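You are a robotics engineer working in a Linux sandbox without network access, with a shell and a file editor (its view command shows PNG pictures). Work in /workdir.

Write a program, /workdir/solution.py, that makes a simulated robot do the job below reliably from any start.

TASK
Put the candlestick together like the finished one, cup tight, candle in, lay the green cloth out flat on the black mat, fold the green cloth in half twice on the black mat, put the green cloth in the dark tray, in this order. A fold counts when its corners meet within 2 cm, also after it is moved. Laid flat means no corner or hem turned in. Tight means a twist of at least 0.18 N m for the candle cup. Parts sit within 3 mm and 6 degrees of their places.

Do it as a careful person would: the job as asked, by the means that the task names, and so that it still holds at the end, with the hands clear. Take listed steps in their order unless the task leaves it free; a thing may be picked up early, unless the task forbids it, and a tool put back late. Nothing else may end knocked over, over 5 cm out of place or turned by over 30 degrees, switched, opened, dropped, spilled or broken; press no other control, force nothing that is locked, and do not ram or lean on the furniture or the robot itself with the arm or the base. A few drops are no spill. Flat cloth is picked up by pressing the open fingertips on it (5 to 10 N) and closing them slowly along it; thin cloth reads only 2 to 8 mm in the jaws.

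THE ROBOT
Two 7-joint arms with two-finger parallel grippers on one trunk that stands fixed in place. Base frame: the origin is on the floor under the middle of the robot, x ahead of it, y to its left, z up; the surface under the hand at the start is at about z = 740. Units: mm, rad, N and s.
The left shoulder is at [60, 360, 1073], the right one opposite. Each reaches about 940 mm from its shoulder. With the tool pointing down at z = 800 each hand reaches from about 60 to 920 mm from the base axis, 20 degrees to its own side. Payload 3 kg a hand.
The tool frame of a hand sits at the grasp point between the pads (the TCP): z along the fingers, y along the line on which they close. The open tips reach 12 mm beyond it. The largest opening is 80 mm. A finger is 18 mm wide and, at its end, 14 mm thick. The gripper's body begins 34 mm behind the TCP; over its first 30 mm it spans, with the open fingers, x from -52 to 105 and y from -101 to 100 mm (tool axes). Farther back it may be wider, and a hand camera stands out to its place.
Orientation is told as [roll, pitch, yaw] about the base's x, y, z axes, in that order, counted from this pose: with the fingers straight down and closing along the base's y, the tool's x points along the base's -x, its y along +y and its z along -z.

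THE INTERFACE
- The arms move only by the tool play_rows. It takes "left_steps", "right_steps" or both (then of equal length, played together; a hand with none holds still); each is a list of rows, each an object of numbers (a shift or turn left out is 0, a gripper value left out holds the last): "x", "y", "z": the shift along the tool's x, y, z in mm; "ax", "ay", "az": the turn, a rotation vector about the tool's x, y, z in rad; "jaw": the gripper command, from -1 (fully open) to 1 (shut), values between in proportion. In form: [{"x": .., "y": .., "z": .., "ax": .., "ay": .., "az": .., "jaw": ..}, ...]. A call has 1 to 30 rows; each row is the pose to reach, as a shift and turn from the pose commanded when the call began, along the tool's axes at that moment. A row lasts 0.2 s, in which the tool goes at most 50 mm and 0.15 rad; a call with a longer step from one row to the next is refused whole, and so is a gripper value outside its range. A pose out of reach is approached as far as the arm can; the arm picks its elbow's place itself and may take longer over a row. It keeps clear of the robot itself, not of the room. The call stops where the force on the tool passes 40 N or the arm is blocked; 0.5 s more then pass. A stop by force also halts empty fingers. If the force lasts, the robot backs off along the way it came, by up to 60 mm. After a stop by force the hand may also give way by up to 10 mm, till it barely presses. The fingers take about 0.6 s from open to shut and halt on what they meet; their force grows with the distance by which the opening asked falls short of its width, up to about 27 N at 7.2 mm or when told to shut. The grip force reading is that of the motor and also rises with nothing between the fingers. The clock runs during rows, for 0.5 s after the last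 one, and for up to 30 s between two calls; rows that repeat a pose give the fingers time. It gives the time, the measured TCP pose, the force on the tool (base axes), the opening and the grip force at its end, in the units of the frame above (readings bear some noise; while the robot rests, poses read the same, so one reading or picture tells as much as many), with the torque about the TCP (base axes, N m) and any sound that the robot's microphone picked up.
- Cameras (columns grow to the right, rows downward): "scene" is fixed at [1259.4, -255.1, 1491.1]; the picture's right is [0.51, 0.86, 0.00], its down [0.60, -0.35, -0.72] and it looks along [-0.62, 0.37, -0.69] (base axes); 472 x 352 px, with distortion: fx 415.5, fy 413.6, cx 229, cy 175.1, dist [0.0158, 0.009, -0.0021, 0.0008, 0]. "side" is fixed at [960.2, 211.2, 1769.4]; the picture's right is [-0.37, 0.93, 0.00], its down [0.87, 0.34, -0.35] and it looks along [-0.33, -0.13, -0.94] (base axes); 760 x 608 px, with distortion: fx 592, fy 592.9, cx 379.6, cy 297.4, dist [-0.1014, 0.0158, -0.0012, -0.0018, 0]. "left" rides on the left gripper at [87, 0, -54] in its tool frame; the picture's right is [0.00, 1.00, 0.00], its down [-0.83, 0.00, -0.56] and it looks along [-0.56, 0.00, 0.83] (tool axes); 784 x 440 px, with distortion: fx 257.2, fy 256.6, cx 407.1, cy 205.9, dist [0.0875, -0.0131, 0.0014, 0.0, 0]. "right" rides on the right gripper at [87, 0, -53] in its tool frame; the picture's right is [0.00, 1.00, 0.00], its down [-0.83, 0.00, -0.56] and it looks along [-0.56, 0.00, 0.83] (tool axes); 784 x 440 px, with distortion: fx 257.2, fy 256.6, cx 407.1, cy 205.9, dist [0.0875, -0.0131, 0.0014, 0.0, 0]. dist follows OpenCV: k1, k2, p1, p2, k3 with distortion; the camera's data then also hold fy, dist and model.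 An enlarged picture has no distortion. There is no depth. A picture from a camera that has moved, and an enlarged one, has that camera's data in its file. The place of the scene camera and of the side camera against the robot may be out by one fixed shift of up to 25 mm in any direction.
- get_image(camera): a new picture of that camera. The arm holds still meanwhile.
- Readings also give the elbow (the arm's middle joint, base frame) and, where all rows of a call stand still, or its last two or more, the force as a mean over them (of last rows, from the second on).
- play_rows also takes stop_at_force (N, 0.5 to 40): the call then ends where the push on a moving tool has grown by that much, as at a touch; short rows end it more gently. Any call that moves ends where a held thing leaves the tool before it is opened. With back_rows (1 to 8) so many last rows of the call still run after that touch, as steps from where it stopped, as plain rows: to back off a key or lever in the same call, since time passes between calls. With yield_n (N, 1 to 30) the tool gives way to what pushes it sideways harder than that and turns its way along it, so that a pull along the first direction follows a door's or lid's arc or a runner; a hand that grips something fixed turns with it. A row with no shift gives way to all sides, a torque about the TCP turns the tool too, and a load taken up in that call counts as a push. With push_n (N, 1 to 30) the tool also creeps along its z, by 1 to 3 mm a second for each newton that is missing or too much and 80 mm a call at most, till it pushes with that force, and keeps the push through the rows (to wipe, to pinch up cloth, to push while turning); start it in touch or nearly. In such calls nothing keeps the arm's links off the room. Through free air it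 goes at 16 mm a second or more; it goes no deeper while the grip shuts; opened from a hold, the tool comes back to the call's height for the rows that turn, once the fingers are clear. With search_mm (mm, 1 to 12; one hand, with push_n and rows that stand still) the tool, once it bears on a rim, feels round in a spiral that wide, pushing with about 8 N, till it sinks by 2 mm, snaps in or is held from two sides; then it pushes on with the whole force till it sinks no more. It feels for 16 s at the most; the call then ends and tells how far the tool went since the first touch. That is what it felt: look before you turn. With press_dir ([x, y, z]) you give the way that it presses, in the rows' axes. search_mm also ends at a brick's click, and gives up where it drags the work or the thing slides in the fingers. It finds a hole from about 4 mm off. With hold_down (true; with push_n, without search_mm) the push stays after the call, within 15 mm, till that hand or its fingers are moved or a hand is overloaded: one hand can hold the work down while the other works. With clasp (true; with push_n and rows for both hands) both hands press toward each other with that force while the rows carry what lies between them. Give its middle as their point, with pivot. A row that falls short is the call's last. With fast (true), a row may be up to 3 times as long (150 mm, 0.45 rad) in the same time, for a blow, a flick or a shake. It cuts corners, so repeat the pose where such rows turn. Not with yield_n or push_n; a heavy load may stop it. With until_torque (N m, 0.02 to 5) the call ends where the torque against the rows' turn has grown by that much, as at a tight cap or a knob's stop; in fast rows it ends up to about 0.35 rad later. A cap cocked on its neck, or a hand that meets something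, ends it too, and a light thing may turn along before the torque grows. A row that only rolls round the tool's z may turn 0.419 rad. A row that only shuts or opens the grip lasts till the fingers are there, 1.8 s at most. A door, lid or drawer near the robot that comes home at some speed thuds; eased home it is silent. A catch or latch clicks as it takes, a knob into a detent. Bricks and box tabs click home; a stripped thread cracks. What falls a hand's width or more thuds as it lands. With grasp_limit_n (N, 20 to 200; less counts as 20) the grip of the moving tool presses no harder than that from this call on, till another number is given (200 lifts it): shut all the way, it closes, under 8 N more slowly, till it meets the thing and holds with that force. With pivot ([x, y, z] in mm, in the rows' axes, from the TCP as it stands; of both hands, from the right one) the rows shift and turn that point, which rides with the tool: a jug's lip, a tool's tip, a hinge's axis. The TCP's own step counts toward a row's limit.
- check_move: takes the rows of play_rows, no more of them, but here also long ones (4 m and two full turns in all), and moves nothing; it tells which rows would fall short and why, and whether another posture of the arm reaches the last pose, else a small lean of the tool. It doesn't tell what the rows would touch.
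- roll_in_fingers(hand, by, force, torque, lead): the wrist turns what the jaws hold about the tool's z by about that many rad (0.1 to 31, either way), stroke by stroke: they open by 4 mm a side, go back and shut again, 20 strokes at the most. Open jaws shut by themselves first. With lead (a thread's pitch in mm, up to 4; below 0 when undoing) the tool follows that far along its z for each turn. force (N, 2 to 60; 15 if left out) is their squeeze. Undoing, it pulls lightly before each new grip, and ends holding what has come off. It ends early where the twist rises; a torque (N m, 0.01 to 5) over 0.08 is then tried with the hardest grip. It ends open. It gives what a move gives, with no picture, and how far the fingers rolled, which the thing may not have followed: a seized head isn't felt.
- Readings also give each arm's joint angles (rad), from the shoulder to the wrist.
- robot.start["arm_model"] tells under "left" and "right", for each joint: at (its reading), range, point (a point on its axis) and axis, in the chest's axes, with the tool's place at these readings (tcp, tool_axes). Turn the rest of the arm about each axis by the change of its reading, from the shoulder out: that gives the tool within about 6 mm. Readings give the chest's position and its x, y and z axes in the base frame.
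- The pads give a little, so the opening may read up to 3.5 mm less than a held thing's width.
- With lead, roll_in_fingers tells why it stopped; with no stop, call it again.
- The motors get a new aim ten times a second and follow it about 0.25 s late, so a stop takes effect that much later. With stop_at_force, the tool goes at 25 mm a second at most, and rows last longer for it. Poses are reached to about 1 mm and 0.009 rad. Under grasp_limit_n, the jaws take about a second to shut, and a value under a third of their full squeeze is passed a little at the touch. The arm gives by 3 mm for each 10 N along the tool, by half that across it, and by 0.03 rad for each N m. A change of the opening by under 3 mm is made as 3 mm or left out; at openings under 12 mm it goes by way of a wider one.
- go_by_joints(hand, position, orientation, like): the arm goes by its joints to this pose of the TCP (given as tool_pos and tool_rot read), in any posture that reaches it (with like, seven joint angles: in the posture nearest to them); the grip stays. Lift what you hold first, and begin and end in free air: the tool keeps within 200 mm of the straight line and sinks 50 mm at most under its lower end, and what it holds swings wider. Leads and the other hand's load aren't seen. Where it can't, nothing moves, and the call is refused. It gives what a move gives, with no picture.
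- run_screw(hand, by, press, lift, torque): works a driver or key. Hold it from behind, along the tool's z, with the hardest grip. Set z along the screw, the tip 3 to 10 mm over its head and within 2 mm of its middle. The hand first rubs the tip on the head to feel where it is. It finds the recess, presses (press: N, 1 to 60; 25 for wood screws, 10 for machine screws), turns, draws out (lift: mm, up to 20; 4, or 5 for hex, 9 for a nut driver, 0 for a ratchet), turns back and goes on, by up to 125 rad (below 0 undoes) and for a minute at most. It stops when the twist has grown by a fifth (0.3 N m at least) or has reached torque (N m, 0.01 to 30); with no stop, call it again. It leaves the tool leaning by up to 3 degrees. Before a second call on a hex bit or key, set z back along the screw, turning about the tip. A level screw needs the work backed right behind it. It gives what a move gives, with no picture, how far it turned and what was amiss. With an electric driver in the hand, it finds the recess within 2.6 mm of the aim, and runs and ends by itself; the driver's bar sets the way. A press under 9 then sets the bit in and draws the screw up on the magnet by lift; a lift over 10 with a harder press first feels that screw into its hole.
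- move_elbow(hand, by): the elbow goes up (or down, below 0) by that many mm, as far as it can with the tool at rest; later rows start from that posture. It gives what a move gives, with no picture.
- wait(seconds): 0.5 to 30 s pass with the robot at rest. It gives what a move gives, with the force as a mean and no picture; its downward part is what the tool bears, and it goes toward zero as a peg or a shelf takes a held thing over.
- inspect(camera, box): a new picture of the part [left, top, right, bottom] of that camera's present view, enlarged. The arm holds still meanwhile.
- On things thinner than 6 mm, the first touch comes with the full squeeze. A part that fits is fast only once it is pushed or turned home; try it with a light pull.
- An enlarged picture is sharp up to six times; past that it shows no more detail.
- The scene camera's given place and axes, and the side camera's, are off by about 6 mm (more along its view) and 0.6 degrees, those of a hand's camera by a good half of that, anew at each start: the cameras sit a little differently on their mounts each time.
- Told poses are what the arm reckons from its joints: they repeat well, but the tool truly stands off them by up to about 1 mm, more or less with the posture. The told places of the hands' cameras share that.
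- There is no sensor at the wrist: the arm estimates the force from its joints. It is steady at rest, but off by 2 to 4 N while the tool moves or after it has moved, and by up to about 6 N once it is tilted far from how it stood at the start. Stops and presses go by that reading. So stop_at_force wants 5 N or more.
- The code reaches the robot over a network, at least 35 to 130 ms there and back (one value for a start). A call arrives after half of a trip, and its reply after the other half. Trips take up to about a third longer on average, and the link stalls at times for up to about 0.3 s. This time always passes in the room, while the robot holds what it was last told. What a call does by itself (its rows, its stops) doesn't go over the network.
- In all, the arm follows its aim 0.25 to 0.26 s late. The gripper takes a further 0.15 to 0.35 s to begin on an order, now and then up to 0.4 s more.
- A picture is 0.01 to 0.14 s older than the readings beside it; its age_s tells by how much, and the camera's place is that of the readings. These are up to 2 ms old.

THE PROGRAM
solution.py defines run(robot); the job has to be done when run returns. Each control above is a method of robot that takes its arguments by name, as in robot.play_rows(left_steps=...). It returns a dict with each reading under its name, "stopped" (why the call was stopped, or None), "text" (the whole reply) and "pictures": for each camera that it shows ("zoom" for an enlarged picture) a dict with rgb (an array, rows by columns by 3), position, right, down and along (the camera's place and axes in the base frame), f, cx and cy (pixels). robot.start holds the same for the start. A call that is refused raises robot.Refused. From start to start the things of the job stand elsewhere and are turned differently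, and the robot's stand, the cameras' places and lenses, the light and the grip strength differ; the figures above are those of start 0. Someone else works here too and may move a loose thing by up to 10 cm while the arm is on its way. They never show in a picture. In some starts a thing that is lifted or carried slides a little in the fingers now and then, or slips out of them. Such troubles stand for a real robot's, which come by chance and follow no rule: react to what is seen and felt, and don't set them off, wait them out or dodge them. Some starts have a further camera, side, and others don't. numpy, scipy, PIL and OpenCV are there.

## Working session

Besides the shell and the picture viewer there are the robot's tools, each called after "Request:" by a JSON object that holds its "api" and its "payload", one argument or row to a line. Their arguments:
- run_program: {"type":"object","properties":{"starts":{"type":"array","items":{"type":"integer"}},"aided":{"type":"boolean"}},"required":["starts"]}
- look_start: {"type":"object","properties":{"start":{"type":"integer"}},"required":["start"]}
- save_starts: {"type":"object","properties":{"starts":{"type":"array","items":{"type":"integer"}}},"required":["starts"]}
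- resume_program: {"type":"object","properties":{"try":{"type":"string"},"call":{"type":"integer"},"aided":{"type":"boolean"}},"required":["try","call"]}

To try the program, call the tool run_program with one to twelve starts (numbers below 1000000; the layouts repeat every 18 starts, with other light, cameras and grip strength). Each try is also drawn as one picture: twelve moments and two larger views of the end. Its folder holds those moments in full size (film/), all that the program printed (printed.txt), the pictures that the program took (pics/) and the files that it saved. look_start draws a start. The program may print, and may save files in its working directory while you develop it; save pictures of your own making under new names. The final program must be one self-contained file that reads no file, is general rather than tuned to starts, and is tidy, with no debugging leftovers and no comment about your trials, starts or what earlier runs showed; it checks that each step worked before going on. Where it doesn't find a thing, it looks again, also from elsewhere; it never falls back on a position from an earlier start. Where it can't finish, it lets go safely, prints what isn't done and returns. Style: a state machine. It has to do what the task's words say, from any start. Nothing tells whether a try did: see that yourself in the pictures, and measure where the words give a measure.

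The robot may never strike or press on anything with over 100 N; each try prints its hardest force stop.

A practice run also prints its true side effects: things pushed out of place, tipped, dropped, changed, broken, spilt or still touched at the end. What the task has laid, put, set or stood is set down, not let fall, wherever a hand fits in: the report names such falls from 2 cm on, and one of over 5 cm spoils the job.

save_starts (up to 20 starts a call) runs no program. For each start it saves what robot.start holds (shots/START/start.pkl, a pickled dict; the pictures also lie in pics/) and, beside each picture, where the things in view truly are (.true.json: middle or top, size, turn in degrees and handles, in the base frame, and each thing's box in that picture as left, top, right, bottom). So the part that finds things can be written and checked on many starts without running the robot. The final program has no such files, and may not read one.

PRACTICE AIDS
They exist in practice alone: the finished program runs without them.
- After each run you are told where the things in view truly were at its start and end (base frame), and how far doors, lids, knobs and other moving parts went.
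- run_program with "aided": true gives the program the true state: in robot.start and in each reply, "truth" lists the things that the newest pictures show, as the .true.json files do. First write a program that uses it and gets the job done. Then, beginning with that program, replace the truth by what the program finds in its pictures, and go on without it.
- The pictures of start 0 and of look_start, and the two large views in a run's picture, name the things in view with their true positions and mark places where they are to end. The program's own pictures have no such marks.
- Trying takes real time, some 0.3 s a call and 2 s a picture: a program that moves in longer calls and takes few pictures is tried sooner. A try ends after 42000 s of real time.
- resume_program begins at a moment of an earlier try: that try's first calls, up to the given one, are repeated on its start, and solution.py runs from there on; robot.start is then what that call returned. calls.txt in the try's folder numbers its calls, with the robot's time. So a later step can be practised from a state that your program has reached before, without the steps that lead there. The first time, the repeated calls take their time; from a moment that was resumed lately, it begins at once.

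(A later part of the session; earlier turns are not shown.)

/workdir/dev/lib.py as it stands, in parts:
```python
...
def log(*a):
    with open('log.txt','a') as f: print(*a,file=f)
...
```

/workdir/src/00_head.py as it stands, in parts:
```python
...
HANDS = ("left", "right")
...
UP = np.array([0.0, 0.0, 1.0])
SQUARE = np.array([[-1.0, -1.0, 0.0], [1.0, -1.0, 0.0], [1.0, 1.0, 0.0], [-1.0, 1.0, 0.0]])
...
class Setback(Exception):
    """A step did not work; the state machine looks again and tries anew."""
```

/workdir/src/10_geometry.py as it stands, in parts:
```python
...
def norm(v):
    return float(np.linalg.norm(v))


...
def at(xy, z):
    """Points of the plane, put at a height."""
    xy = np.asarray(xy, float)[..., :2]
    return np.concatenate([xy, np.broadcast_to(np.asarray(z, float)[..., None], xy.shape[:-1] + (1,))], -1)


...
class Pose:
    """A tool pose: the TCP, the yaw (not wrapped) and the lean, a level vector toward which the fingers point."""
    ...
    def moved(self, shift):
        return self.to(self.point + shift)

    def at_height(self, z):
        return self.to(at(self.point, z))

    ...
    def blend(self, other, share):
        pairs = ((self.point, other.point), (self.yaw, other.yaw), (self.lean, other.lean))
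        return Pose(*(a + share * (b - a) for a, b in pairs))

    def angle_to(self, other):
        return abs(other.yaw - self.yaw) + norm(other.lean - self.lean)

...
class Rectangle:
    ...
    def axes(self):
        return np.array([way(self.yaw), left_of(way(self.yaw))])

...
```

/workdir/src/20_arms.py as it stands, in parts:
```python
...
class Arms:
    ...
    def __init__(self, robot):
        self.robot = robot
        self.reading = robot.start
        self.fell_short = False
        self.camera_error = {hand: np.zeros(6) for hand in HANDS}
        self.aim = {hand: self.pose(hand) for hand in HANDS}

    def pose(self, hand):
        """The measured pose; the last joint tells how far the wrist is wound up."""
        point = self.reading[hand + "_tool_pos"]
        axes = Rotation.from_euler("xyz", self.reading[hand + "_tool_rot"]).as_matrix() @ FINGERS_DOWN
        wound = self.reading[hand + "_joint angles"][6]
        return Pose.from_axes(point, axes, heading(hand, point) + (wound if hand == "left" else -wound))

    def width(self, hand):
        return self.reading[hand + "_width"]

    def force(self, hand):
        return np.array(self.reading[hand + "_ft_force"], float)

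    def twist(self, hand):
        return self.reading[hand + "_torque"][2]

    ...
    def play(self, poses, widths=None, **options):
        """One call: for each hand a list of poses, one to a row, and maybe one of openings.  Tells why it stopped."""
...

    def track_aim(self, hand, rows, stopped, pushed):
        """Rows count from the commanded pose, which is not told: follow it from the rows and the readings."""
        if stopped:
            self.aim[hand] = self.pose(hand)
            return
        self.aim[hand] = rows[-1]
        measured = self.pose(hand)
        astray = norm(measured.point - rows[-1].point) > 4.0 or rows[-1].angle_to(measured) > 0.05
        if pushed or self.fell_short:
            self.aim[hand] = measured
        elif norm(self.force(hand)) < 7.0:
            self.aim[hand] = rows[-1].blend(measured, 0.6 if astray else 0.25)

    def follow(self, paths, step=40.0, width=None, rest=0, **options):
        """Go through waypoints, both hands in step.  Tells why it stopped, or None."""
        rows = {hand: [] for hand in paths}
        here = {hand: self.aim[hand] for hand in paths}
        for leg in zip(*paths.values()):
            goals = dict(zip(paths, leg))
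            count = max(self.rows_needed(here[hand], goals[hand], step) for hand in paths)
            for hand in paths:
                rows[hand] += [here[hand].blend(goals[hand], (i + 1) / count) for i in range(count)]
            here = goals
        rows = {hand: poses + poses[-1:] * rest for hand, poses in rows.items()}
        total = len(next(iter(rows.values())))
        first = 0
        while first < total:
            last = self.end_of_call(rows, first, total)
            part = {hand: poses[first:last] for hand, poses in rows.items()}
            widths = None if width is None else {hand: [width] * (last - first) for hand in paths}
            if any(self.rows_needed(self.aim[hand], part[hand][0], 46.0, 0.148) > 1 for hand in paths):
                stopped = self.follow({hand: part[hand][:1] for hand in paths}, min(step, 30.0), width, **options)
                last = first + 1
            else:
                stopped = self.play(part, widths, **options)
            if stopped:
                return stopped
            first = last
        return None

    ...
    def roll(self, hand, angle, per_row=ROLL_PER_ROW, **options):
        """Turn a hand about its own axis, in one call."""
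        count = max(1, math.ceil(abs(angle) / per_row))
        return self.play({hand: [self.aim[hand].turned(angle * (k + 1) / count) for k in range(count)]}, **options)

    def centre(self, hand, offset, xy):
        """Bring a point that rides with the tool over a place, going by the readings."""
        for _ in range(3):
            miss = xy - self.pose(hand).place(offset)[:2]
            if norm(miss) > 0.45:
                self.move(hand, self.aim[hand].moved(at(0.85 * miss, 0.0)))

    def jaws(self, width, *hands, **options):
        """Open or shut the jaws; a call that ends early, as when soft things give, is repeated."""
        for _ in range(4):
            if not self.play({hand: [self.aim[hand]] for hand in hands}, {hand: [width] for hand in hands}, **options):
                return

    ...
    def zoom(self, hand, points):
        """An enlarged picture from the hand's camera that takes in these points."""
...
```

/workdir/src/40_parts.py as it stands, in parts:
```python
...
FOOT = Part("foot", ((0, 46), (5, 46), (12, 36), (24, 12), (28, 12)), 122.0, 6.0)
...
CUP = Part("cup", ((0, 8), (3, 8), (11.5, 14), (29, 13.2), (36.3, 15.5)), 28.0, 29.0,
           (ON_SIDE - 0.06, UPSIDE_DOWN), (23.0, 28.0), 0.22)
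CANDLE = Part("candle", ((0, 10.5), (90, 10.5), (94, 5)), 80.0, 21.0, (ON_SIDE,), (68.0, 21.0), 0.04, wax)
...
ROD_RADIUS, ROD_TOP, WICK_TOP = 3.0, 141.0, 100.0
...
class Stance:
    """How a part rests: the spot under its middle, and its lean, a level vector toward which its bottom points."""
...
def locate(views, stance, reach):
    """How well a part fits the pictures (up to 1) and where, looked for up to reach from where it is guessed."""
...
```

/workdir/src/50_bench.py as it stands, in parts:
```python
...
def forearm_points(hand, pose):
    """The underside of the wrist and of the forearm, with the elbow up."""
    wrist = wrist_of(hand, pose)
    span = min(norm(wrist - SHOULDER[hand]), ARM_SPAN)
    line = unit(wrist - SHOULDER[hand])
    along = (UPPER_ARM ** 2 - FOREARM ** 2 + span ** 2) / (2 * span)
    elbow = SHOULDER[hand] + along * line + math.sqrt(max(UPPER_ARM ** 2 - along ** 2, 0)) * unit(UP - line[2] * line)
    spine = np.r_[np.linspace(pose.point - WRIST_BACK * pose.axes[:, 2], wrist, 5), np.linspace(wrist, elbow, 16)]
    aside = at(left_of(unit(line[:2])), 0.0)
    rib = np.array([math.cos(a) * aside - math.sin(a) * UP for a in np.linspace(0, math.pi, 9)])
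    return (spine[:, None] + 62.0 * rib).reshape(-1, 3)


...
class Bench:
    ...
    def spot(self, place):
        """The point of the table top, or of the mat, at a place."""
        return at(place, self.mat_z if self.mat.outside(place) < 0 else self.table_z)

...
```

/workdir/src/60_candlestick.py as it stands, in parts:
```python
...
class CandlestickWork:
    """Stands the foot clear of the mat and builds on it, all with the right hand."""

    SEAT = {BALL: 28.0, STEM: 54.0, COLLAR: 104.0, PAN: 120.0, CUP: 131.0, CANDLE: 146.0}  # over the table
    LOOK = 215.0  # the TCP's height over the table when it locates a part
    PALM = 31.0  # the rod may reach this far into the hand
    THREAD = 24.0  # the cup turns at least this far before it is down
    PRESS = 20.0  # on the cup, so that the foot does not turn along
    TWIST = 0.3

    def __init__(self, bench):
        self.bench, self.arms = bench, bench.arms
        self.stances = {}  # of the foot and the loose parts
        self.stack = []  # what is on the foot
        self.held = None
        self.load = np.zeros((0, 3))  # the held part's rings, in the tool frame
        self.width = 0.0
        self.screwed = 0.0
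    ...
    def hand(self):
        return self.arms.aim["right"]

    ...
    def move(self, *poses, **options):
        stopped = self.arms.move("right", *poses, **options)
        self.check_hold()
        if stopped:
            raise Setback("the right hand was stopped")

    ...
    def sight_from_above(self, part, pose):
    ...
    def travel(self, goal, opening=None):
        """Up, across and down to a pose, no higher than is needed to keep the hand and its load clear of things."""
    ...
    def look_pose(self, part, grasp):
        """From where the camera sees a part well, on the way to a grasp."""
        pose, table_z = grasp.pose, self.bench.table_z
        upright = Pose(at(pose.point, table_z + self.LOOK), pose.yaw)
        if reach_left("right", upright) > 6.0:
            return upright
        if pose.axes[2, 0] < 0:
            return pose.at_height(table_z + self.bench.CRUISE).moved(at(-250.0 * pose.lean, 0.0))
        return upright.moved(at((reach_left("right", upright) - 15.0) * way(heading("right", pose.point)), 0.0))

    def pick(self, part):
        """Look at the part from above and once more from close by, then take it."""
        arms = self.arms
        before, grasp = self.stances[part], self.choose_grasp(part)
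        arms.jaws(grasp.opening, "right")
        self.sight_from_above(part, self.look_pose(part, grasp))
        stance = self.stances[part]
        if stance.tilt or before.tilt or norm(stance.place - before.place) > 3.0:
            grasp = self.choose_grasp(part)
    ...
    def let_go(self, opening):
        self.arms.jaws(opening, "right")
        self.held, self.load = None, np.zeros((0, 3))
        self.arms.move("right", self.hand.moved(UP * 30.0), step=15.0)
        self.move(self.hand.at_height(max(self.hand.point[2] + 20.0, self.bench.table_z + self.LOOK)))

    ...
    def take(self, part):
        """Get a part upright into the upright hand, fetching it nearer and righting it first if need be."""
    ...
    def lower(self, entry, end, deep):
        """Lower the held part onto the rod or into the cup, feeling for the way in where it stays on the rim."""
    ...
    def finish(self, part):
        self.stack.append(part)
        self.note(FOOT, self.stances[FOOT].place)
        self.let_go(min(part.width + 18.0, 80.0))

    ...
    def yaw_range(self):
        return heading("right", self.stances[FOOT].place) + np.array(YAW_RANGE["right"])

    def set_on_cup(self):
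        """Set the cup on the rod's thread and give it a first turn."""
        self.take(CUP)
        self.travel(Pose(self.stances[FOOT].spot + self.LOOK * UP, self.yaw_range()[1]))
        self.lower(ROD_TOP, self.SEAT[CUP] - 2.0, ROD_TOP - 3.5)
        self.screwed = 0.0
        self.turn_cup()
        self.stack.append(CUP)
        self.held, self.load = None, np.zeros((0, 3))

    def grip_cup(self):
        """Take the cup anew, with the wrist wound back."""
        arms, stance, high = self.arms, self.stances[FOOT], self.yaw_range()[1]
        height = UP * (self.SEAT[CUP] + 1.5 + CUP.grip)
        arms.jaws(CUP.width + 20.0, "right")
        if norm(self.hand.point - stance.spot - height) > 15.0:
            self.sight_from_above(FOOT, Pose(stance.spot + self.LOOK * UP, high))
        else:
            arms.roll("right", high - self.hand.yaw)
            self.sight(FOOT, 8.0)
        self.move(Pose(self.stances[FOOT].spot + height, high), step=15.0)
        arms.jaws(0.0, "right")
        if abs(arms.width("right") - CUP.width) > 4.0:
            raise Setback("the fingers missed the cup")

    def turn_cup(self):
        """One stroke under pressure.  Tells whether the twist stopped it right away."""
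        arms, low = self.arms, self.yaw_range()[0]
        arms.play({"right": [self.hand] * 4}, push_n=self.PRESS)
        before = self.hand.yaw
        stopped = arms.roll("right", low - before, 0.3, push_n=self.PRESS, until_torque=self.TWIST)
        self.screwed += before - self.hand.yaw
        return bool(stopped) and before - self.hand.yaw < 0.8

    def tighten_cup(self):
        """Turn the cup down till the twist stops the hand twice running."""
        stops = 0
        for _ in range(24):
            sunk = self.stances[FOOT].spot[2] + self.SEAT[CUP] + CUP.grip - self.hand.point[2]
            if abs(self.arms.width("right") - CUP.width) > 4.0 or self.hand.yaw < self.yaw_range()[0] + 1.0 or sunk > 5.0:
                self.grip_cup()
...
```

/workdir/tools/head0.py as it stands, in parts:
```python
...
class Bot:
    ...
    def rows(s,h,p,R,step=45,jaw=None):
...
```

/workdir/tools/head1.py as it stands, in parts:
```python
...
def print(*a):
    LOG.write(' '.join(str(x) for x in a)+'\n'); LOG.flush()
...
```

View /workdir/runs/014_start5/film.png

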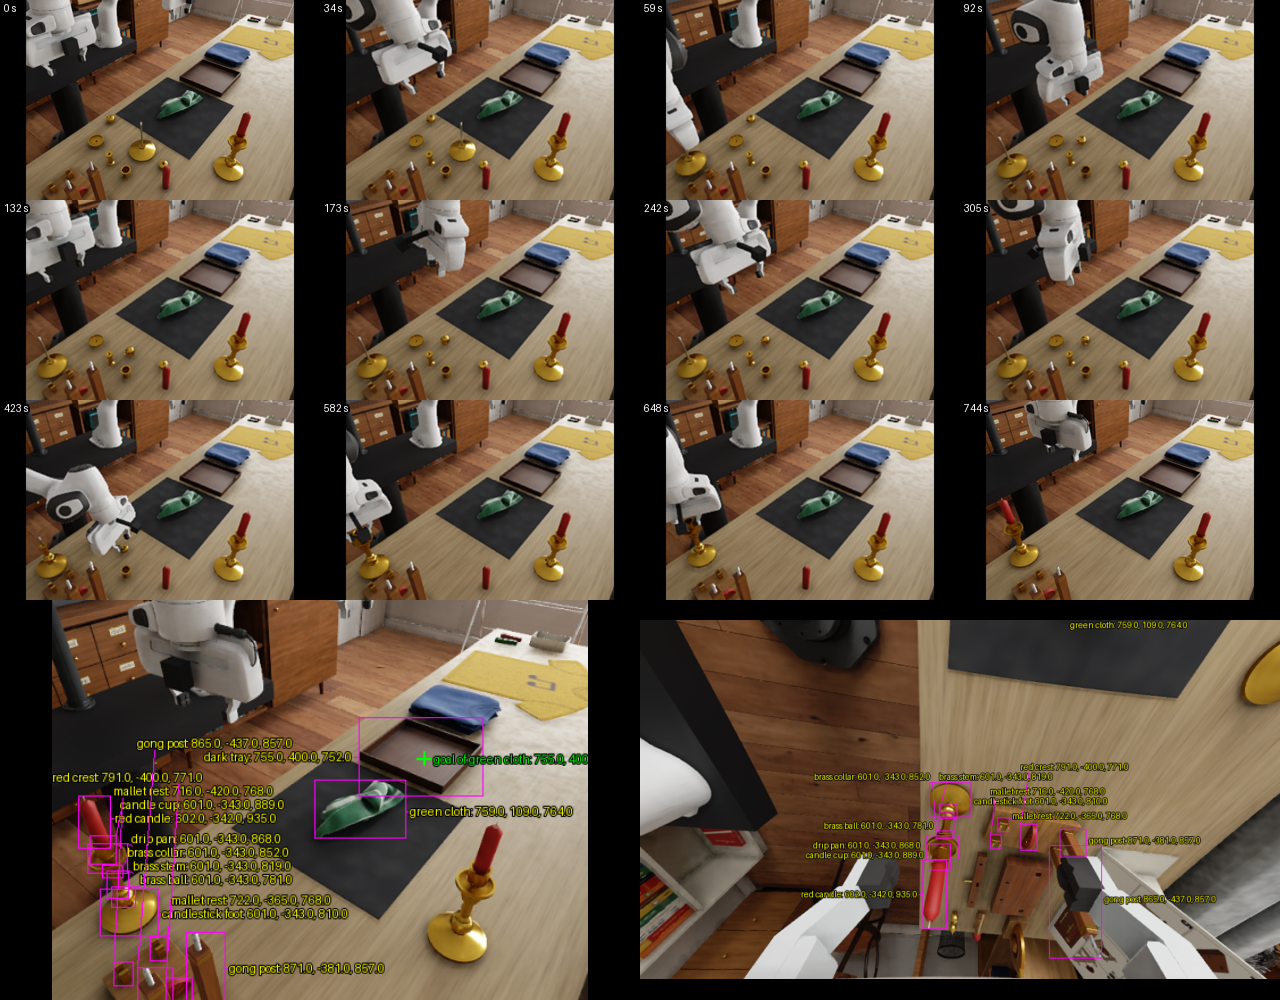

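```bash
cd /workdir
python - <<'E'
p='src/20_arms.py'; s=open(p).read()
old=s[s.index("    def track_aim("):s.index("    def follow(")]
new='''    def track_aim(self, hand, rows, stopped, pushed):
        """Rows count from the commanded pose, which is not told: follow it from the rows and the readings.

        A push leaves it deeper than the hand is; by how much shows after the next move through free air."""
        measured = self.pose(hand)
        free = norm(self.force(hand)) < 7.0
        if stopped or pushed or self.fell_short:
            self.aim[hand], self.unsure[hand] = measured, pushed and not stopped
        elif self.unsure[hand] and free and norm(rows[-1].point - rows[0].point) > 10.0:
            self.aim[hand], self.unsure[hand] = measured, False
        else:
            astray = norm(measured.point - rows[-1].point) > 4.0 or rows[-1].angle_to(measured) > 0.05
            self.aim[hand] = rows[-1].blend(measured, free * (0.6 if astray else 0.25))

'''
s=s.replace(old,new)
s=s.replace("        self.aim = {hand: self.pose(hand) for hand in HANDS}\n","        self.aim = {hand: self.pose(hand) for hand in HANDS}\n        self.unsure = dict.fromkeys(HANDS, False)\n")
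open(p,'w').write(s)

p='src/50_bench.py'; s=open(p).read()
s=s.replace("rib = np.array([math.cos(a) * aside - math.sin(a) * UP for a in np.linspace(0, math.pi, 9)])\n    return (spine[:, None] + 62.0 * rib).reshape(-1, 3)","rib = np.array([88.0 * math.cos(a) * aside - 64.0 * math.sin(a) * UP for a in np.linspace(0, math.pi, 11)])\n    return (spine[:, None] + rib).reshape(-1, 3)")
open(p,'w').write(s)

p='src/60_candlestick.py'; s=open(p).read()
old=s[s.index("        if pose.axes[2, 0] < 0:\n            return pose.at_height"):s.index("    def pick(")]
new='''        return pose.at_height(table_z + self.bench.CRUISE).moved(at(-250.0 * pose.lean, 0.0))

'''
s=s.replace(old,new)
s=s.replace('''    THREAD = 24.0  # the cup turns at least this far before it is down
    PRESS = 20.0  # on the cup, so that the foot does not turn along
    TWIST = 0.3
''','''    THREAD = 24.0  # the cup turns this far before it begins to get tight
    PRESS = 20.0  # on the cup: it lets the foot stand a twist of 0.3 N m before it turns along
    TWIST = 0.21
''')
old=s[s.index("    def set_on_cup("):]
new='''    def set_on_cup(self):
        """Set the cup on the rod's thread and give it a first turn."""
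        self.take(CUP)
        self.travel(Pose(self.stances[FOOT].spot + self.LOOK * UP, self.yaw_range()[1]))
        self.lower(ROD_TOP, self.SEAT[CUP] - 2.0, ROD_TOP - 3.5)
        self.screwed = 0.0
        self.turn_cup(2 * math.pi, self.PRESS)
        self.finish(CUP)

    def grip_cup(self):
        """Take the cup anew, with the wrist wound back."""
        arms, high = self.arms, self.yaw_range()[1]
        arms.jaws(CUP.width + 20.0, "right")
        self.sight_from_above(FOOT, Pose(self.stances[FOOT].spot + self.LOOK * UP, high))
        self.move(Pose(self.stances[FOOT].spot + (self.SEAT[CUP] + CUP.grip + 2.0) * UP, high), step=15.0)
        arms.centre("right", np.zeros(3), self.stances[FOOT].place)
        arms.jaws(0.0, "right")
        if abs(arms.width("right") - CUP.width) > 4.0:
            raise Setback("the fingers missed the cup")

    def turn_cup(self, angle, press):
        """Turn the cup under pressure, no farther than the wrist goes."""
        arms, before = self.arms, self.hand.yaw
        if arms.force("right")[2] < press - 6.0:
            arms.play({"right": [self.hand] * 4}, push_n=press)
        arms.roll("right", max(-angle, self.yaw_range()[0] - before), 0.3, push_n=press)
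        self.screwed += before - self.hand.yaw

    def twist_cup(self):
        """Turn the cup on in small steps under pressure.  Tells whether the twist shows it to be tight."""
        lowest = self.stances[FOOT].spot[2] + self.SEAT[CUP] + CUP.grip - 8.0
        twists = []
        while self.hand.yaw > self.yaw_range()[0] + 0.2 and self.hand.point[2] > lowest:
            self.turn_cup(0.2, self.PRESS)
            twists.append(self.arms.twist("right"))
            if len(twists) >= 5 and np.mean(twists[-5:]) > self.TWIST:
                return True
        return len(twists) >= 3 and np.mean(twists[-3:]) > self.TWIST

    def tighten_cup(self):
        for _ in range(12):
            self.grip_cup()
            if self.screwed < self.THREAD - 0.5:
                self.turn_cup(self.THREAD - self.screwed, 6.0)
                tight = False
            else:
                tight = self.twist_cup()
            self.let_go(CUP.width + 20.0)
            if tight:
                return
        raise Setback("the cup does not get tight")

    def put_in_candle(self):
        self.take(CANDLE)
        self.lower(self.SEAT[CUP] + CUP.height, self.SEAT[CANDLE] - 2.0, self.SEAT[CANDLE] + 10.0)
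        self.arms.play({"right": [self.hand] * 6}, push_n=15.0)
        self.finish(CANDLE)

    def candle_is_in(self):
        """Whether the candle is seen standing on the foot's axis, as deep as the cup lets it."""
        self.sight_from_above(FOOT, Pose(self.stances[FOOT].spot + self.bench.CRUISE * UP, self.hand.yaw))
        hidden = self.SEAT[CUP] + CUP.height - self.SEAT[CANDLE]
        showing = dataclasses.replace(CANDLE, profile=tuple((max(height - hidden, 0.0), radius)
                                                            for height, radius in CANDLE.profile))
        seated = Stance(showing, self.stances[FOOT].spot + (self.SEAT[CANDLE] + hidden) * UP)
        fit, seen = locate([self.arms.zoom("right", seated.points.reshape(-1, 1, 3) + 12.0 * SQUARE)], seated, 8.0)
        return fit > 0.4 and norm(seen.place - seated.place) < 4.5
'''
s=s.replace(old,new)
open(p,'w').write(s)
E
grep -n -A3 "^> turn_cup" runs/014_start12/log.txt | grep "#" | tail -4 | cut -c1-200; cat src/30_table.py
```

```text
286-  #211 play_rows {'push_n': 20.0} t=297.1 rt=1030 |r n4 [611.2, -387.9, 899.7] [0.007, 0.002, -2.993] F[-4.0, -2.1, 19.6] T[0.35, 0.36, -0.32] w29.9 g26.1
287-  #212 play_rows {'push_n': 20.0, 'until_torque': 0.3} t=298.2 rt=1036 |r n18 [611.3, -387.5, 895.8] [0.003, 0.0, 3.051] F[-0.3, -0.3, 1.3] T[0.07, 0.07, 0.08] w28.6 g25.9 >> stopped in row 3 (rig
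290-  #213 play_rows {'push_n': 20.0} t=299.6 rt=1043 |r n4 [611.8, -387.5, 895.8] [0.003, 0.005, 3.047] F[-7.6, -0.7, 20.4] T[0.22, 0.26, -0.03] w28.6 g26.1
291-  #214 play_rows {'push_n': 20.0, 'until_torque': 0.3} t=300.9 rt=1051 |r n17 [615.3, -388.3, 895.2] [-0.002, 0.007, 2.449] F[-1.0, -1.5, -0.6] T[0.17, 0.08, 0.12] w28.6 g26.0 >> stopped in row 3 
# ---------------------------------------------------------------------------------------------------------------
# Seeing the table: colours, the mat, the tray and the cloth
# ---------------------------------------------------------------------------------------------------------------

def green(view):
    hue, saturation, value = view.hsv
    return (hue > 100) & (hue < 178) & (saturation > 0.2) & (saturation * value > 0.03)


def black(view):
    _, saturation, value = view.hsv
    return (saturation * value < 0.06) & (value < 0.36)


def brown(view):
    green_share, blue_share, _ = view.tint
    return closed((green_share < 1.0) & (blue_share > 1.15 * green_share), 2)


def disc(radius):
    size = 2 * int(round(radius)) + 1
    return cv2.getStructuringElement(cv2.MORPH_ELLIPSE, (size, size))


def opened(mask, radius):
    return cv2.morphologyEx(mask.astype(np.uint8), cv2.MORPH_OPEN, disc(radius)) > 0


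def closed(mask, radius):
    return cv2.morphologyEx(mask.astype(np.uint8), cv2.MORPH_CLOSE, disc(radius)) > 0


def grown(mask, radius):
    return cv2.dilate(mask.astype(np.uint8), disc(radius)) > 0


def patches(mask):
    """The connected patches of a mask, largest first."""
    count, labels, stats, _ = cv2.connectedComponentsWithStats(mask.astype(np.uint8))
    return [labels == k for k in sorted(range(1, count), key=lambda k: -stats[k, cv2.CC_STAT_AREA])[:40]]


def seen_as(colour, views, grid, z):
    """The cells of a level plane that have this colour in most of the views that show them."""
    points = at(grid.xy, z)
    shown = np.array([view.sees(points) for view in views])
    votes = np.array([view.sample(points, colour(view)) for view in views])
    return (votes * shown).sum(0) > 0.5 * shown.sum(0)


def cloth_pixels(view):
    """Green, with the white stripes that lie between or beside it."""
    hue, saturation, value = view.hsv
    body = opened(green(view), 1)
    reach = view.focal[0] * 16.0 / (view.position[2] - TABLE_GUESS)
    gap = cv2.distanceTransform((~body).astype(np.uint8), cv2.DIST_L2, 3)
    mat_level = value[black(view) & (gap > reach) & (gap < 3 * reach)]
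    bright = value > 1.6 * (np.median(mat_level) if len(mat_level) > 50 else 0.2)
    stripes = bright & ((saturation < 0.17) | ((hue > 55) & (hue < 190))) & (gap < reach)
    return closed(body | stripes, max(1, reach / 8)) & (view.hidden == 0)


def find_mat(views, table_z):
    """The large black square, roughly; None if no view shows it."""
    grid = Grid((350, -700), (1250, 700), 3.0)
    dark = seen_as(lambda view: black(view) | cloth_pixels(view), views, grid, table_z + MAT_THICKNESS)
    for patch in patches(opened(ndimage.binary_fill_holes(dark), 8)):
        mat = Rectangle.around(grid.xy[patch])
        if 250 < mat.size.min() and mat.size.max() < 520 and patch.sum() * grid.cell ** 2 > 0.8 * mat.size.prod():
            return mat
    return None


def mat_edge_pixels(view, mat, table_z, reach):
    """Pixels on the mat's edges, each with the number of its edge and the height of the rim that shows."""
    found = []
    offsets = np.linspace(-reach - 3, reach + 3, 61)
    corners = mat.corners()
    for edge in range(4):
        start, end = corners[edge], corners[(edge + 1) % 4]
        outward = -left_of(unit(end - start))
        z = table_z + (0.0 if (view.position[:2] - start) @ outward > 0 else MAT_THICKNESS)
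        feet = start + np.linspace(0.04, 0.96, 24)[:, None] * (end - start)
        points = at(feet[:, None] + offsets[:, None] * outward, z)
        levels = ndimage.uniform_filter1d(view.sample(points, view.rgb[..., 0]), 3, axis=1)
        for line, level, shown in zip(points, levels, view.sees(points, 6).all(1)):
            inside, outside = level[:6].mean(), level[-6:].mean()
            bright = level > (inside + outside) / 2
            steps = np.flatnonzero(np.diff(bright))
            if shown and inside < 85 and outside > 1.7 * inside and len(steps) == 1:
                k = steps[0]
                share = ((inside + outside) / 2 - level[k]) / (level[k + 1] - level[k])
                found.append((*view.project(line[k] + share * (line[k + 1] - line[k])), edge, z))
    return np.array(found).reshape(-1, 4)


def fit_mat_and_cameras(views, mat, table_z):
    """The mat's edges must coincide in all views: that tells how each hand's camera sits on its mount."""
    spread = np.array([3.0, 3.0, 3.0, 0.006, 0.006, 0.006])

    def unpack(x):
        return Rectangle(x[:2], x[2:4], x[4] / 200), {hand: x[5 + 6 * k:11 + 6 * k] * spread
                                                      for k, hand in enumerate(HANDS)}

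    def misses(x, marks):
        rectangle, errors = unpack(x)
        parts = [0.3 * x[5:]]
        for view, mark in zip(views, marks):
            if len(mark):
                local = rectangle.local(view.correct(errors[view.camera]).on_plane(mark[:, :2], mark[:, 3]))
                edge = mark[:, 2].astype(int)
                axis, sign = (edge + 1) % 2, np.array([-1, 1, 1, -1])[edge]
                parts.append(sign * local[np.arange(len(edge)), axis] - rectangle.size[axis] / 2)
        return np.concatenate(parts)

    x = np.r_[mat.centre, mat.size, mat.yaw * 200, np.zeros(12)]
    for reach in (16.0, 6.0, 3.0):
        marks = [mat_edge_pixels(view, unpack(x)[0], table_z, reach) for view in views]
        x = least_squares(misses, x, args=(marks,), loss="soft_l1", f_scale=0.4).x
        rest = misses(x, marks)[12:]
    mat, errors = unpack(x)
    for view in views:
        view.correct(errors[view.camera])
    if len(rest) < 100 or np.median(np.abs(rest)) > 1.0:
        raise Setback("the mat's edges do not agree between the pictures")
    return mat, errors


def find_tray(views, table_z):
    """The rim of the dark tray, or None.  Only steep views count, for its floor shines in the others."""
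    grid = Grid((450, -700), (1150, 800), 2.5)
    points = at(grid.xy, table_z + TRAY_RIM)
    shown = np.array([view.sees(points) & (np.linalg.norm(grid.xy - view.position[:2], axis=-1) < 480.0)
                      for view in views])
    votes = np.array([view.sample(points, brown(view)) > 0.5 for view in views]) & shown
    dark = ndimage.binary_fill_holes(votes.sum(0) > 0.7 * shown.sum(0))
    for patch in patches(opened(dark, 10)):
        tray = Rectangle.around(grid.xy[patch])
        if 190 < tray.size.min() and tray.size.max() < 260 and patch.sum() * grid.cell ** 2 > 0.9 * tray.size.prod():
            return tray
    return None


def map_table(views, mat, grid, table_z):
    """Where the table is, and how high things may stand on it: all space is solid that no view looks through."""
    bare = []
    for view in views:
        green_share, blue_share, _ = view.tint
        wood = (np.abs(green_share - 1.0) < 0.09) & (blue_share > 0.86) & (blue_share < 1.3)
        mask = view.paint(wood.astype(np.uint8), at(grid.xy[mat.outside(grid.xy) < 3.0], table_z))
        bare.append(opened(mask | cloth_pixels(view), 2) & (view.hidden == 0))

    def looked_through(points):
        pixels = [np.clip(view.project(points), 0, view.size - 1).round().astype(int) for view in views]
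        return sum(view.sees(points) & mask[spots[..., 1], spots[..., 0]]
                   for view, mask, spots in zip(views, bare, pixels))

    free = looked_through(at(grid.xy, table_z))
    wood = patches(opened(free > 1, 2))[0]
    hull = cv2.convexHull(np.argwhere(wood)[:, ::-1].astype(np.int32))
    columns = np.flatnonzero(wood.any(0))
    fronts = grid.xy[wood.argmax(0)[columns], columns]
    slope, start = siegelslopes(*fronts.T)
    top = (cv2.fillConvexPoly(np.zeros(grid.shape, np.uint8), hull, 1) > 0) & (grid.xy @ [1.0, -slope] >= start)
    solid, heights = opened(top & (free == 0), 1), np.zeros(grid.shape)
    for height in np.arange(10.0, 290.0, 10.0):
        heights[solid] = height
        solid[solid] = looked_through(at(grid.xy[solid], table_z + height)) == 0
    return top, heights


@dataclass
class Tip:
    """A point of the cloth's outline that is worth a pinch."""
    point: np.ndarray
    inward: np.ndarray
    sides: np.ndarray  # the ways in which the outline leaves it
    likeness: float  # how well it looks like one of the cloth's own corners, up to 1


class Shape:
    """The cloth from above."""

    def __init__(self, view, z, around):
        self.grid = Grid(np.asarray(around) - 330, np.asarray(around) + 330, 1.0)
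        points = at(self.grid.xy, z)
        found = patches(opened(closed(view.sample(points, cloth_pixels(view)) > 0.5, 2), 1.5))
        if not found or found[0].sum() < 3000:
            raise Setback("the cloth is not in view")
        self.mask = ndimage.binary_fill_holes(found[0])
        self.shown = view.sees(points)
        self.outline = self.grid.outline(self.mask)
        self.area = float(self.mask.sum())
        self.centre = self.grid.xy[self.mask].mean(0)
        colour = view.sample(points).astype(float) + 1
        paleness = colour[..., 0] / colour[..., 1]
        self.stripes = self.mask & (paleness > (np.percentile(paleness[self.mask], 35) + 1) / 2)

    @property
    def whole(self):
        return bool(self.shown[grown(self.mask, 3)].all())

    def covers(self, points):
        return self.grid.lookup(self.mask, points, False)

    def tips(self, bluntest=2.45):
        ring = ndimage.gaussian_filter1d(self.outline, 1.5, axis=0, mode="wrap")
        back, ahead = np.roll(ring, 22, 0) - ring, np.roll(ring, -22, 0) - ring
        angles = np.arctan2(ahead[:, 0] * back[:, 1] - ahead[:, 1] * back[:, 0], (back * ahead).sum(1)) % (2 * math.pi)
        sharpest = ndimage.minimum_filter1d(angles, 25, mode="wrap")
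        tips = []
        for k in np.flatnonzero((angles == sharpest) & (angles < bluntest)):
            around = np.roll(self.outline, 50 - k, 0)[:101]
            if self.grid.lookup(self.shown, around[50] + 8 * box_corners((-1, 1), (-1, 1), (0,))[:, :2]).all():
                near = around[40:61]
                point = near[np.argmin(near @ (unit(back[k]) + unit(ahead[k])))]
                sides = np.array([unit(around[80:92].mean(0) - around[55:62].mean(0)),
                                  unit(around[9:21].mean(0) - around[39:46].mean(0))])
                tips.append(Tip(point, unit(sides.sum(0)), sides, self.corner_likeness(point, sides)))
        return tips

    def hem_ends(self, tip):
        """How far the outline runs straight on from a tip: a point near the end of each long run."""
        ring = np.roll(self.outline, -np.argmin(np.linalg.norm(self.outline - tip.point, axis=1)), 0) - tip.point
        ends = []
        for turning in (1, -1):
            run = ring[::turning]
            straight = [k for k in range(40, min(len(run) // 2, 330), 4) if norm(run[k]) < CLOTH_SIDE
                        and np.abs(run[:k] @ left_of(unit(run[k]))).max() < 8.0]
            if straight and norm(run[straight[-1]]) > 175.0:
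                along = unit(run[straight[-1]])
                for back in (30.0, 70.0):
                    point = tip.point + run[np.argmin(np.abs(run[:straight[-1]] @ along - norm(run[straight[-1]]) + back))]
                    ends.append(Tip(point, turning * left_of(along), np.array([along, -along]), 0.0))
        return ends

    def weave(self, point):
        """The direction of the threads near a point, up to a quarter turn."""
        slopes = np.gradient(ndimage.gaussian_filter(self.stripes.astype(float), 2.0))
        slope = slopes[0] + 1j * slopes[1]
        weight = np.exp(-((self.grid.xy - point) ** 2).sum(-1) / 35.0 ** 2) * ~grown(~self.mask, 4)
        return float(np.angle((weight * slope ** 4 / (np.abs(slope) ** 2 + 1e-9)).sum()) / 4)

    def corner_likeness(self, point, sides):
        """A true corner is square, and the stripes run along one of its hems at their proper distances."""
        along, across = np.meshgrid(np.arange(4.0, 46.0, 2.0), np.arange(1.0, 66.0, 1.0))
        best = 0.0
        for first, second in (sides, sides[::-1]):
            for slant in np.linspace(-0.2, 0.2, 5):
                spots = point + along[..., None] * first + (across + slant * along)[..., None] * second
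                inside = self.covers(spots)
                seen = self.grid.lookup(self.stripes, spots, False)
                for start, scale in itertools.product((0.0, STRIPE_WIDTH), (0.86, 0.93, 1.0, 1.06)):
                    due = (across / scale + start) % STRIPE_PITCH < STRIPE_WIDTH
                    due &= inside & (across > 1.5 * start)
                    overlap = 2 * (seen & due).sum() / (seen.sum() + due.sum() + 1)
                    best = max(best, overlap * min(1.0, inside.mean() + 0.1))
        return best * math.exp(-(sides[0] @ sides[1] / 0.55) ** 2)
```

```bash
cd /workdir; cat > tools/seq.py <<'E'
import sys,glob,re,ast,numpy as np,itertools
np.set_printoptions(suppress=True,precision=0,linewidth=200)
for d in sorted(glob.glob(f'/workdir/runs/{sys.argv[1]}_start*'),key=lambda d:int(d.split('start')[-1])):
    out=[]; packs=[]
    for l in open(d+'/log.txt'):
        if l.startswith('V '): out.append(l.strip())
        m=re.match(r'(\S*) ?area (\S+) truth (\[.*\]) (\S+)',l)
        if m:
            lab=m[1]; c=np.array(ast.literal_eval(m[3]))
            if lab.startswith(('fold','tray','pat','stow','move')):
                D=max(np.linalg.norm(a-b) for a,b in itertools.combinations(c,2))
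                if lab=='fold_first':
                    o=np.argsort(c[:,1]); packs.append(f'F1 {c[o[0]]-c[o[1]]} {c[o[2]]-c[o[3]]}')
                else: packs.append(f'{lab[:6]} D{D:.0f} x{c[:,0]-c[:,0].mean()} y{c[:,1]-c[:,1].mean()} z{c[:,2]-742}'.replace('.','').replace('  ',' '))
            else: out.append(f'{lab[:4]}:{float(m[4])*100:.0f}' if m[4]!='None' else lab)
        if l.startswith('SETBACK'): out.append('!'+l.split()[3][:5])
    print(d.split('start')[-1],' '.join(out))
    for p in packs: print('     ',p)
E
python tools/seq.py 011; python tools/seq.py 012
```

```text
0 V over 1 44.0 200.0 :20 trai:35 spre:69 spre:99
      F1 [-18. -11.   2.] [-14. -19.   5.]
      fold_s D33 x[15 -2 -9 -3] y[ 1 -9 5 4] z[ 1 2 23 6]
      tray D27 x[ 14 -4  2 -12] y[-0 -2 3 -0] z[ 4 4 21 7]
1 V drape 1 38.0 200.0 :20 trai:36 spre:48 spre:91 spre:95 spre:94
      F1 [-46. -42.  20.] [21. -9.  1.]
      fold_s D74 x[-20 36 -15 -0] y[ -8 40 -10 -22] z[ 3 1 5 14]
      tray D86 x[-25 44 -17 -3] y[ -0 41 -19 -21] z[ 5 4 12 16]
2 V over 2 44.0 20.0 :20 trai:33 !close setb:35 trai:27 trai:29 trai:34 spre:42 spre:49 spre:49 trai:36 spre:67 spre:63
3 V drape 2 44.0 200.0 :20 trai:35 trai:26 trai:31 spre:65 spre:97
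      F1 [-21. -17.  -3.] [-26.   0.   9.]
      fold_s D37 x[ 8 -1 -15  8] y[-0 0 -8 8] z[29 20 1 2]
      tray D30 x[ 5 -9 -12 17] y[-14  3  3  9] z[21 6 4 5]
4 V over 1 38.0 200.0 :20 trai:45 spre:74 spre:89 spre:79 spre:77 spre:77 spre:75 spre:71 trai:34 spre:71 spre:42
5 V drape 1 44.0 20.0 :20 trai:35 spre:64 spre:91 spre:95
      F1 [-27.  -5.   3.] [ -8. -27.  -6.]
      fold_s D29 x[ -4 10  4 -10] y[ 6  7 -19  7] z[6 2 6 1]
      tray D40 x[-14 10  8 -3] y[ 13  0 -20  7] z[8 4 9 4]
6 V over 2 44.0 200.0 :20 trai:32 trai:37 spre:29 trai:28 trai:33 trai:33 spre:38 trai:35 spre:54 spre:94
      F1 [ 27. -10. -17.] [ -9.  -3. -15.]
7 V drape 2 38.0 200.0 :20 trai:47 trai:30 !slipp trai:30 spre:44 spre:54 spre:81 spre:94
      F1 [ 4.  0. -4.] [ -4. -16.  -5.]
      fold_s D81 x[ -2 28 -22 -4] y[ -3 33 -27 -3] z[ 1 12 31 3]
      tray D57 x[ 16  0 -20  4] y[ 14 10 -28  5] z[ 4 16 12 5]
8 V over 1 44.0 20.0 :20 trai:33 spre:87 spre:84 spre:89 spre:81 spre:83 spre:90 spre:87 spre:88 spre:90 spre:89
9 V drape 1 44.0 200.0 :20 trai:40 spre:60 spre:69 trai:32 spre:54 trai:38 trai:26 trai:39 trai:32 spre:29 trai:37
10 V over 2 38.0 200.0 :20 trai:37 trai:36 spre:56 spre:81 spre:98 !is setb:64
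      F1 [-12.  -6.  14.] [110. -33.  12.]
      fold_s D185 x[ 67 -9 -33 -26] y[ 92 32 -64 -60] z[ 1 19 5 1]
      tray D161 x[ 45 -33 -65 52] y[ 70 55 -48 -76] z[ 6 18 4 21]
11 V drape 2 44.0 20.0 :20 trai:34 trai:33 spre:37 spre:28 trai:32 spre:71 spre:64 trai:35 spre:49 spre:71 spre:74
0 V 48.0 56.0 0.0 True :20 trai:35 !slipp trai:43 away:84 towa:78 away:98
      F1 [ 2. -2. -1.] [-4. -1.  6.]
      fold_s D14 x[-6 4 4 -3] y[-2 -2 8 -4] z[6 7 1 2]
1 V 62.0 76.0 0.0 True :20 trai:35 towa:50 away:73 towa:89 away:97
      F1 [ 27. -15.   6.] [  0. -16.   6.]
      fold_s D44 x[ 8  5 -27 15] y[-3 8 -8 3] z[15 1 6 1]
2 V 76.0 56.0 25.0 True :20 trai:49 away:68 away:98
      F1 [ 2. -2.  9.] [-8. -5.  3.]
      fold_s D108 x[-36 23 21 -9] y[-42 49 35 -43] z[ 8 11 1 -1]
      tray D238 x[-51 60 25 -35] y[ -26  70  93 -137] z[14 8 4 1]
      pat D237 x[-50 59 25 -34] y[ -25  70  93 -137] z[14 8 4 1]
3 V 48.0 76.0 25.0 True :20 trai:35 away:63 towa:90 away:96 away:86 towa:76 away:95
4 V 62.0 56.0 0.0 True :20 trai:42 away:54 away:90 towa:81 away:91 !slipp trai:42 away:67
5 V 76.0 76.0 0.0 True :20 trai:48 towa:85 away:86 towa:80 away:95
      F1 [-13.  -2.  -6.] [29. -3.  2.]
      fold_s D45 x[ 6 -6 -5 4] y[ 12  9 10 -31] z[14 3 1 1]
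      tray D65 x[ 3 -12 -28 36] y[ 8  2 -10 -0] z[15 4 7 4]
      pat D65 x[ 4 -11 -28 36] y[ 8  4 -10 -2] z[14 4 7 4]
6 V 48.0 56.0 25.0 False :20 trai:33 towa:61 !slipp trai:47 away:69 !slipp trai:33 away:68
7 V 62.0 76.0 25.0 False :20 trai:31 away:47 away:29 away:30 away:30 trai:44
8 V 76.0 56.0 0.0 False :20 trai:33 away:49 away:36 trai:29 away:57 away:92
      F1 [-13. -46.  -9.] [-97. -48.  17.]
9 V 48.0 76.0 0.0 False :20 trai:44 away:81 !slipp trai:37 away:49 away:94
      F1 [-2. -4.  0.] [-5. -7.  8.]
      fold_s D30 x[ 11 11 -8 -13] y[ 9 0 -2 -8] z[1 1 1 4]
10 V 62.0 56.0 25.0 False :20 trai:35 !close setb:37 away:56 towa:84 away:85 !slipp trai:30 away:72 !slipp trai:33
11 V 76.0 76.0 25.0 False :20 trai:34 away:46 away:76 away:100
      F1 [-7. -9.  0.] [-4. -7. -2.]
      fold_s D34 x[ 2 4 -5 -1] y[ 16  9 -17 -9] z[1 1 2 3]
      tray D201 x[ 24 -61 -49 87] y[ 77  1 -110  32] z[16 2 0 4]
      pat D201 x[ 24 -61 -49 87] y[ 76  1 -110  32] z[18 2 -1 4]
```

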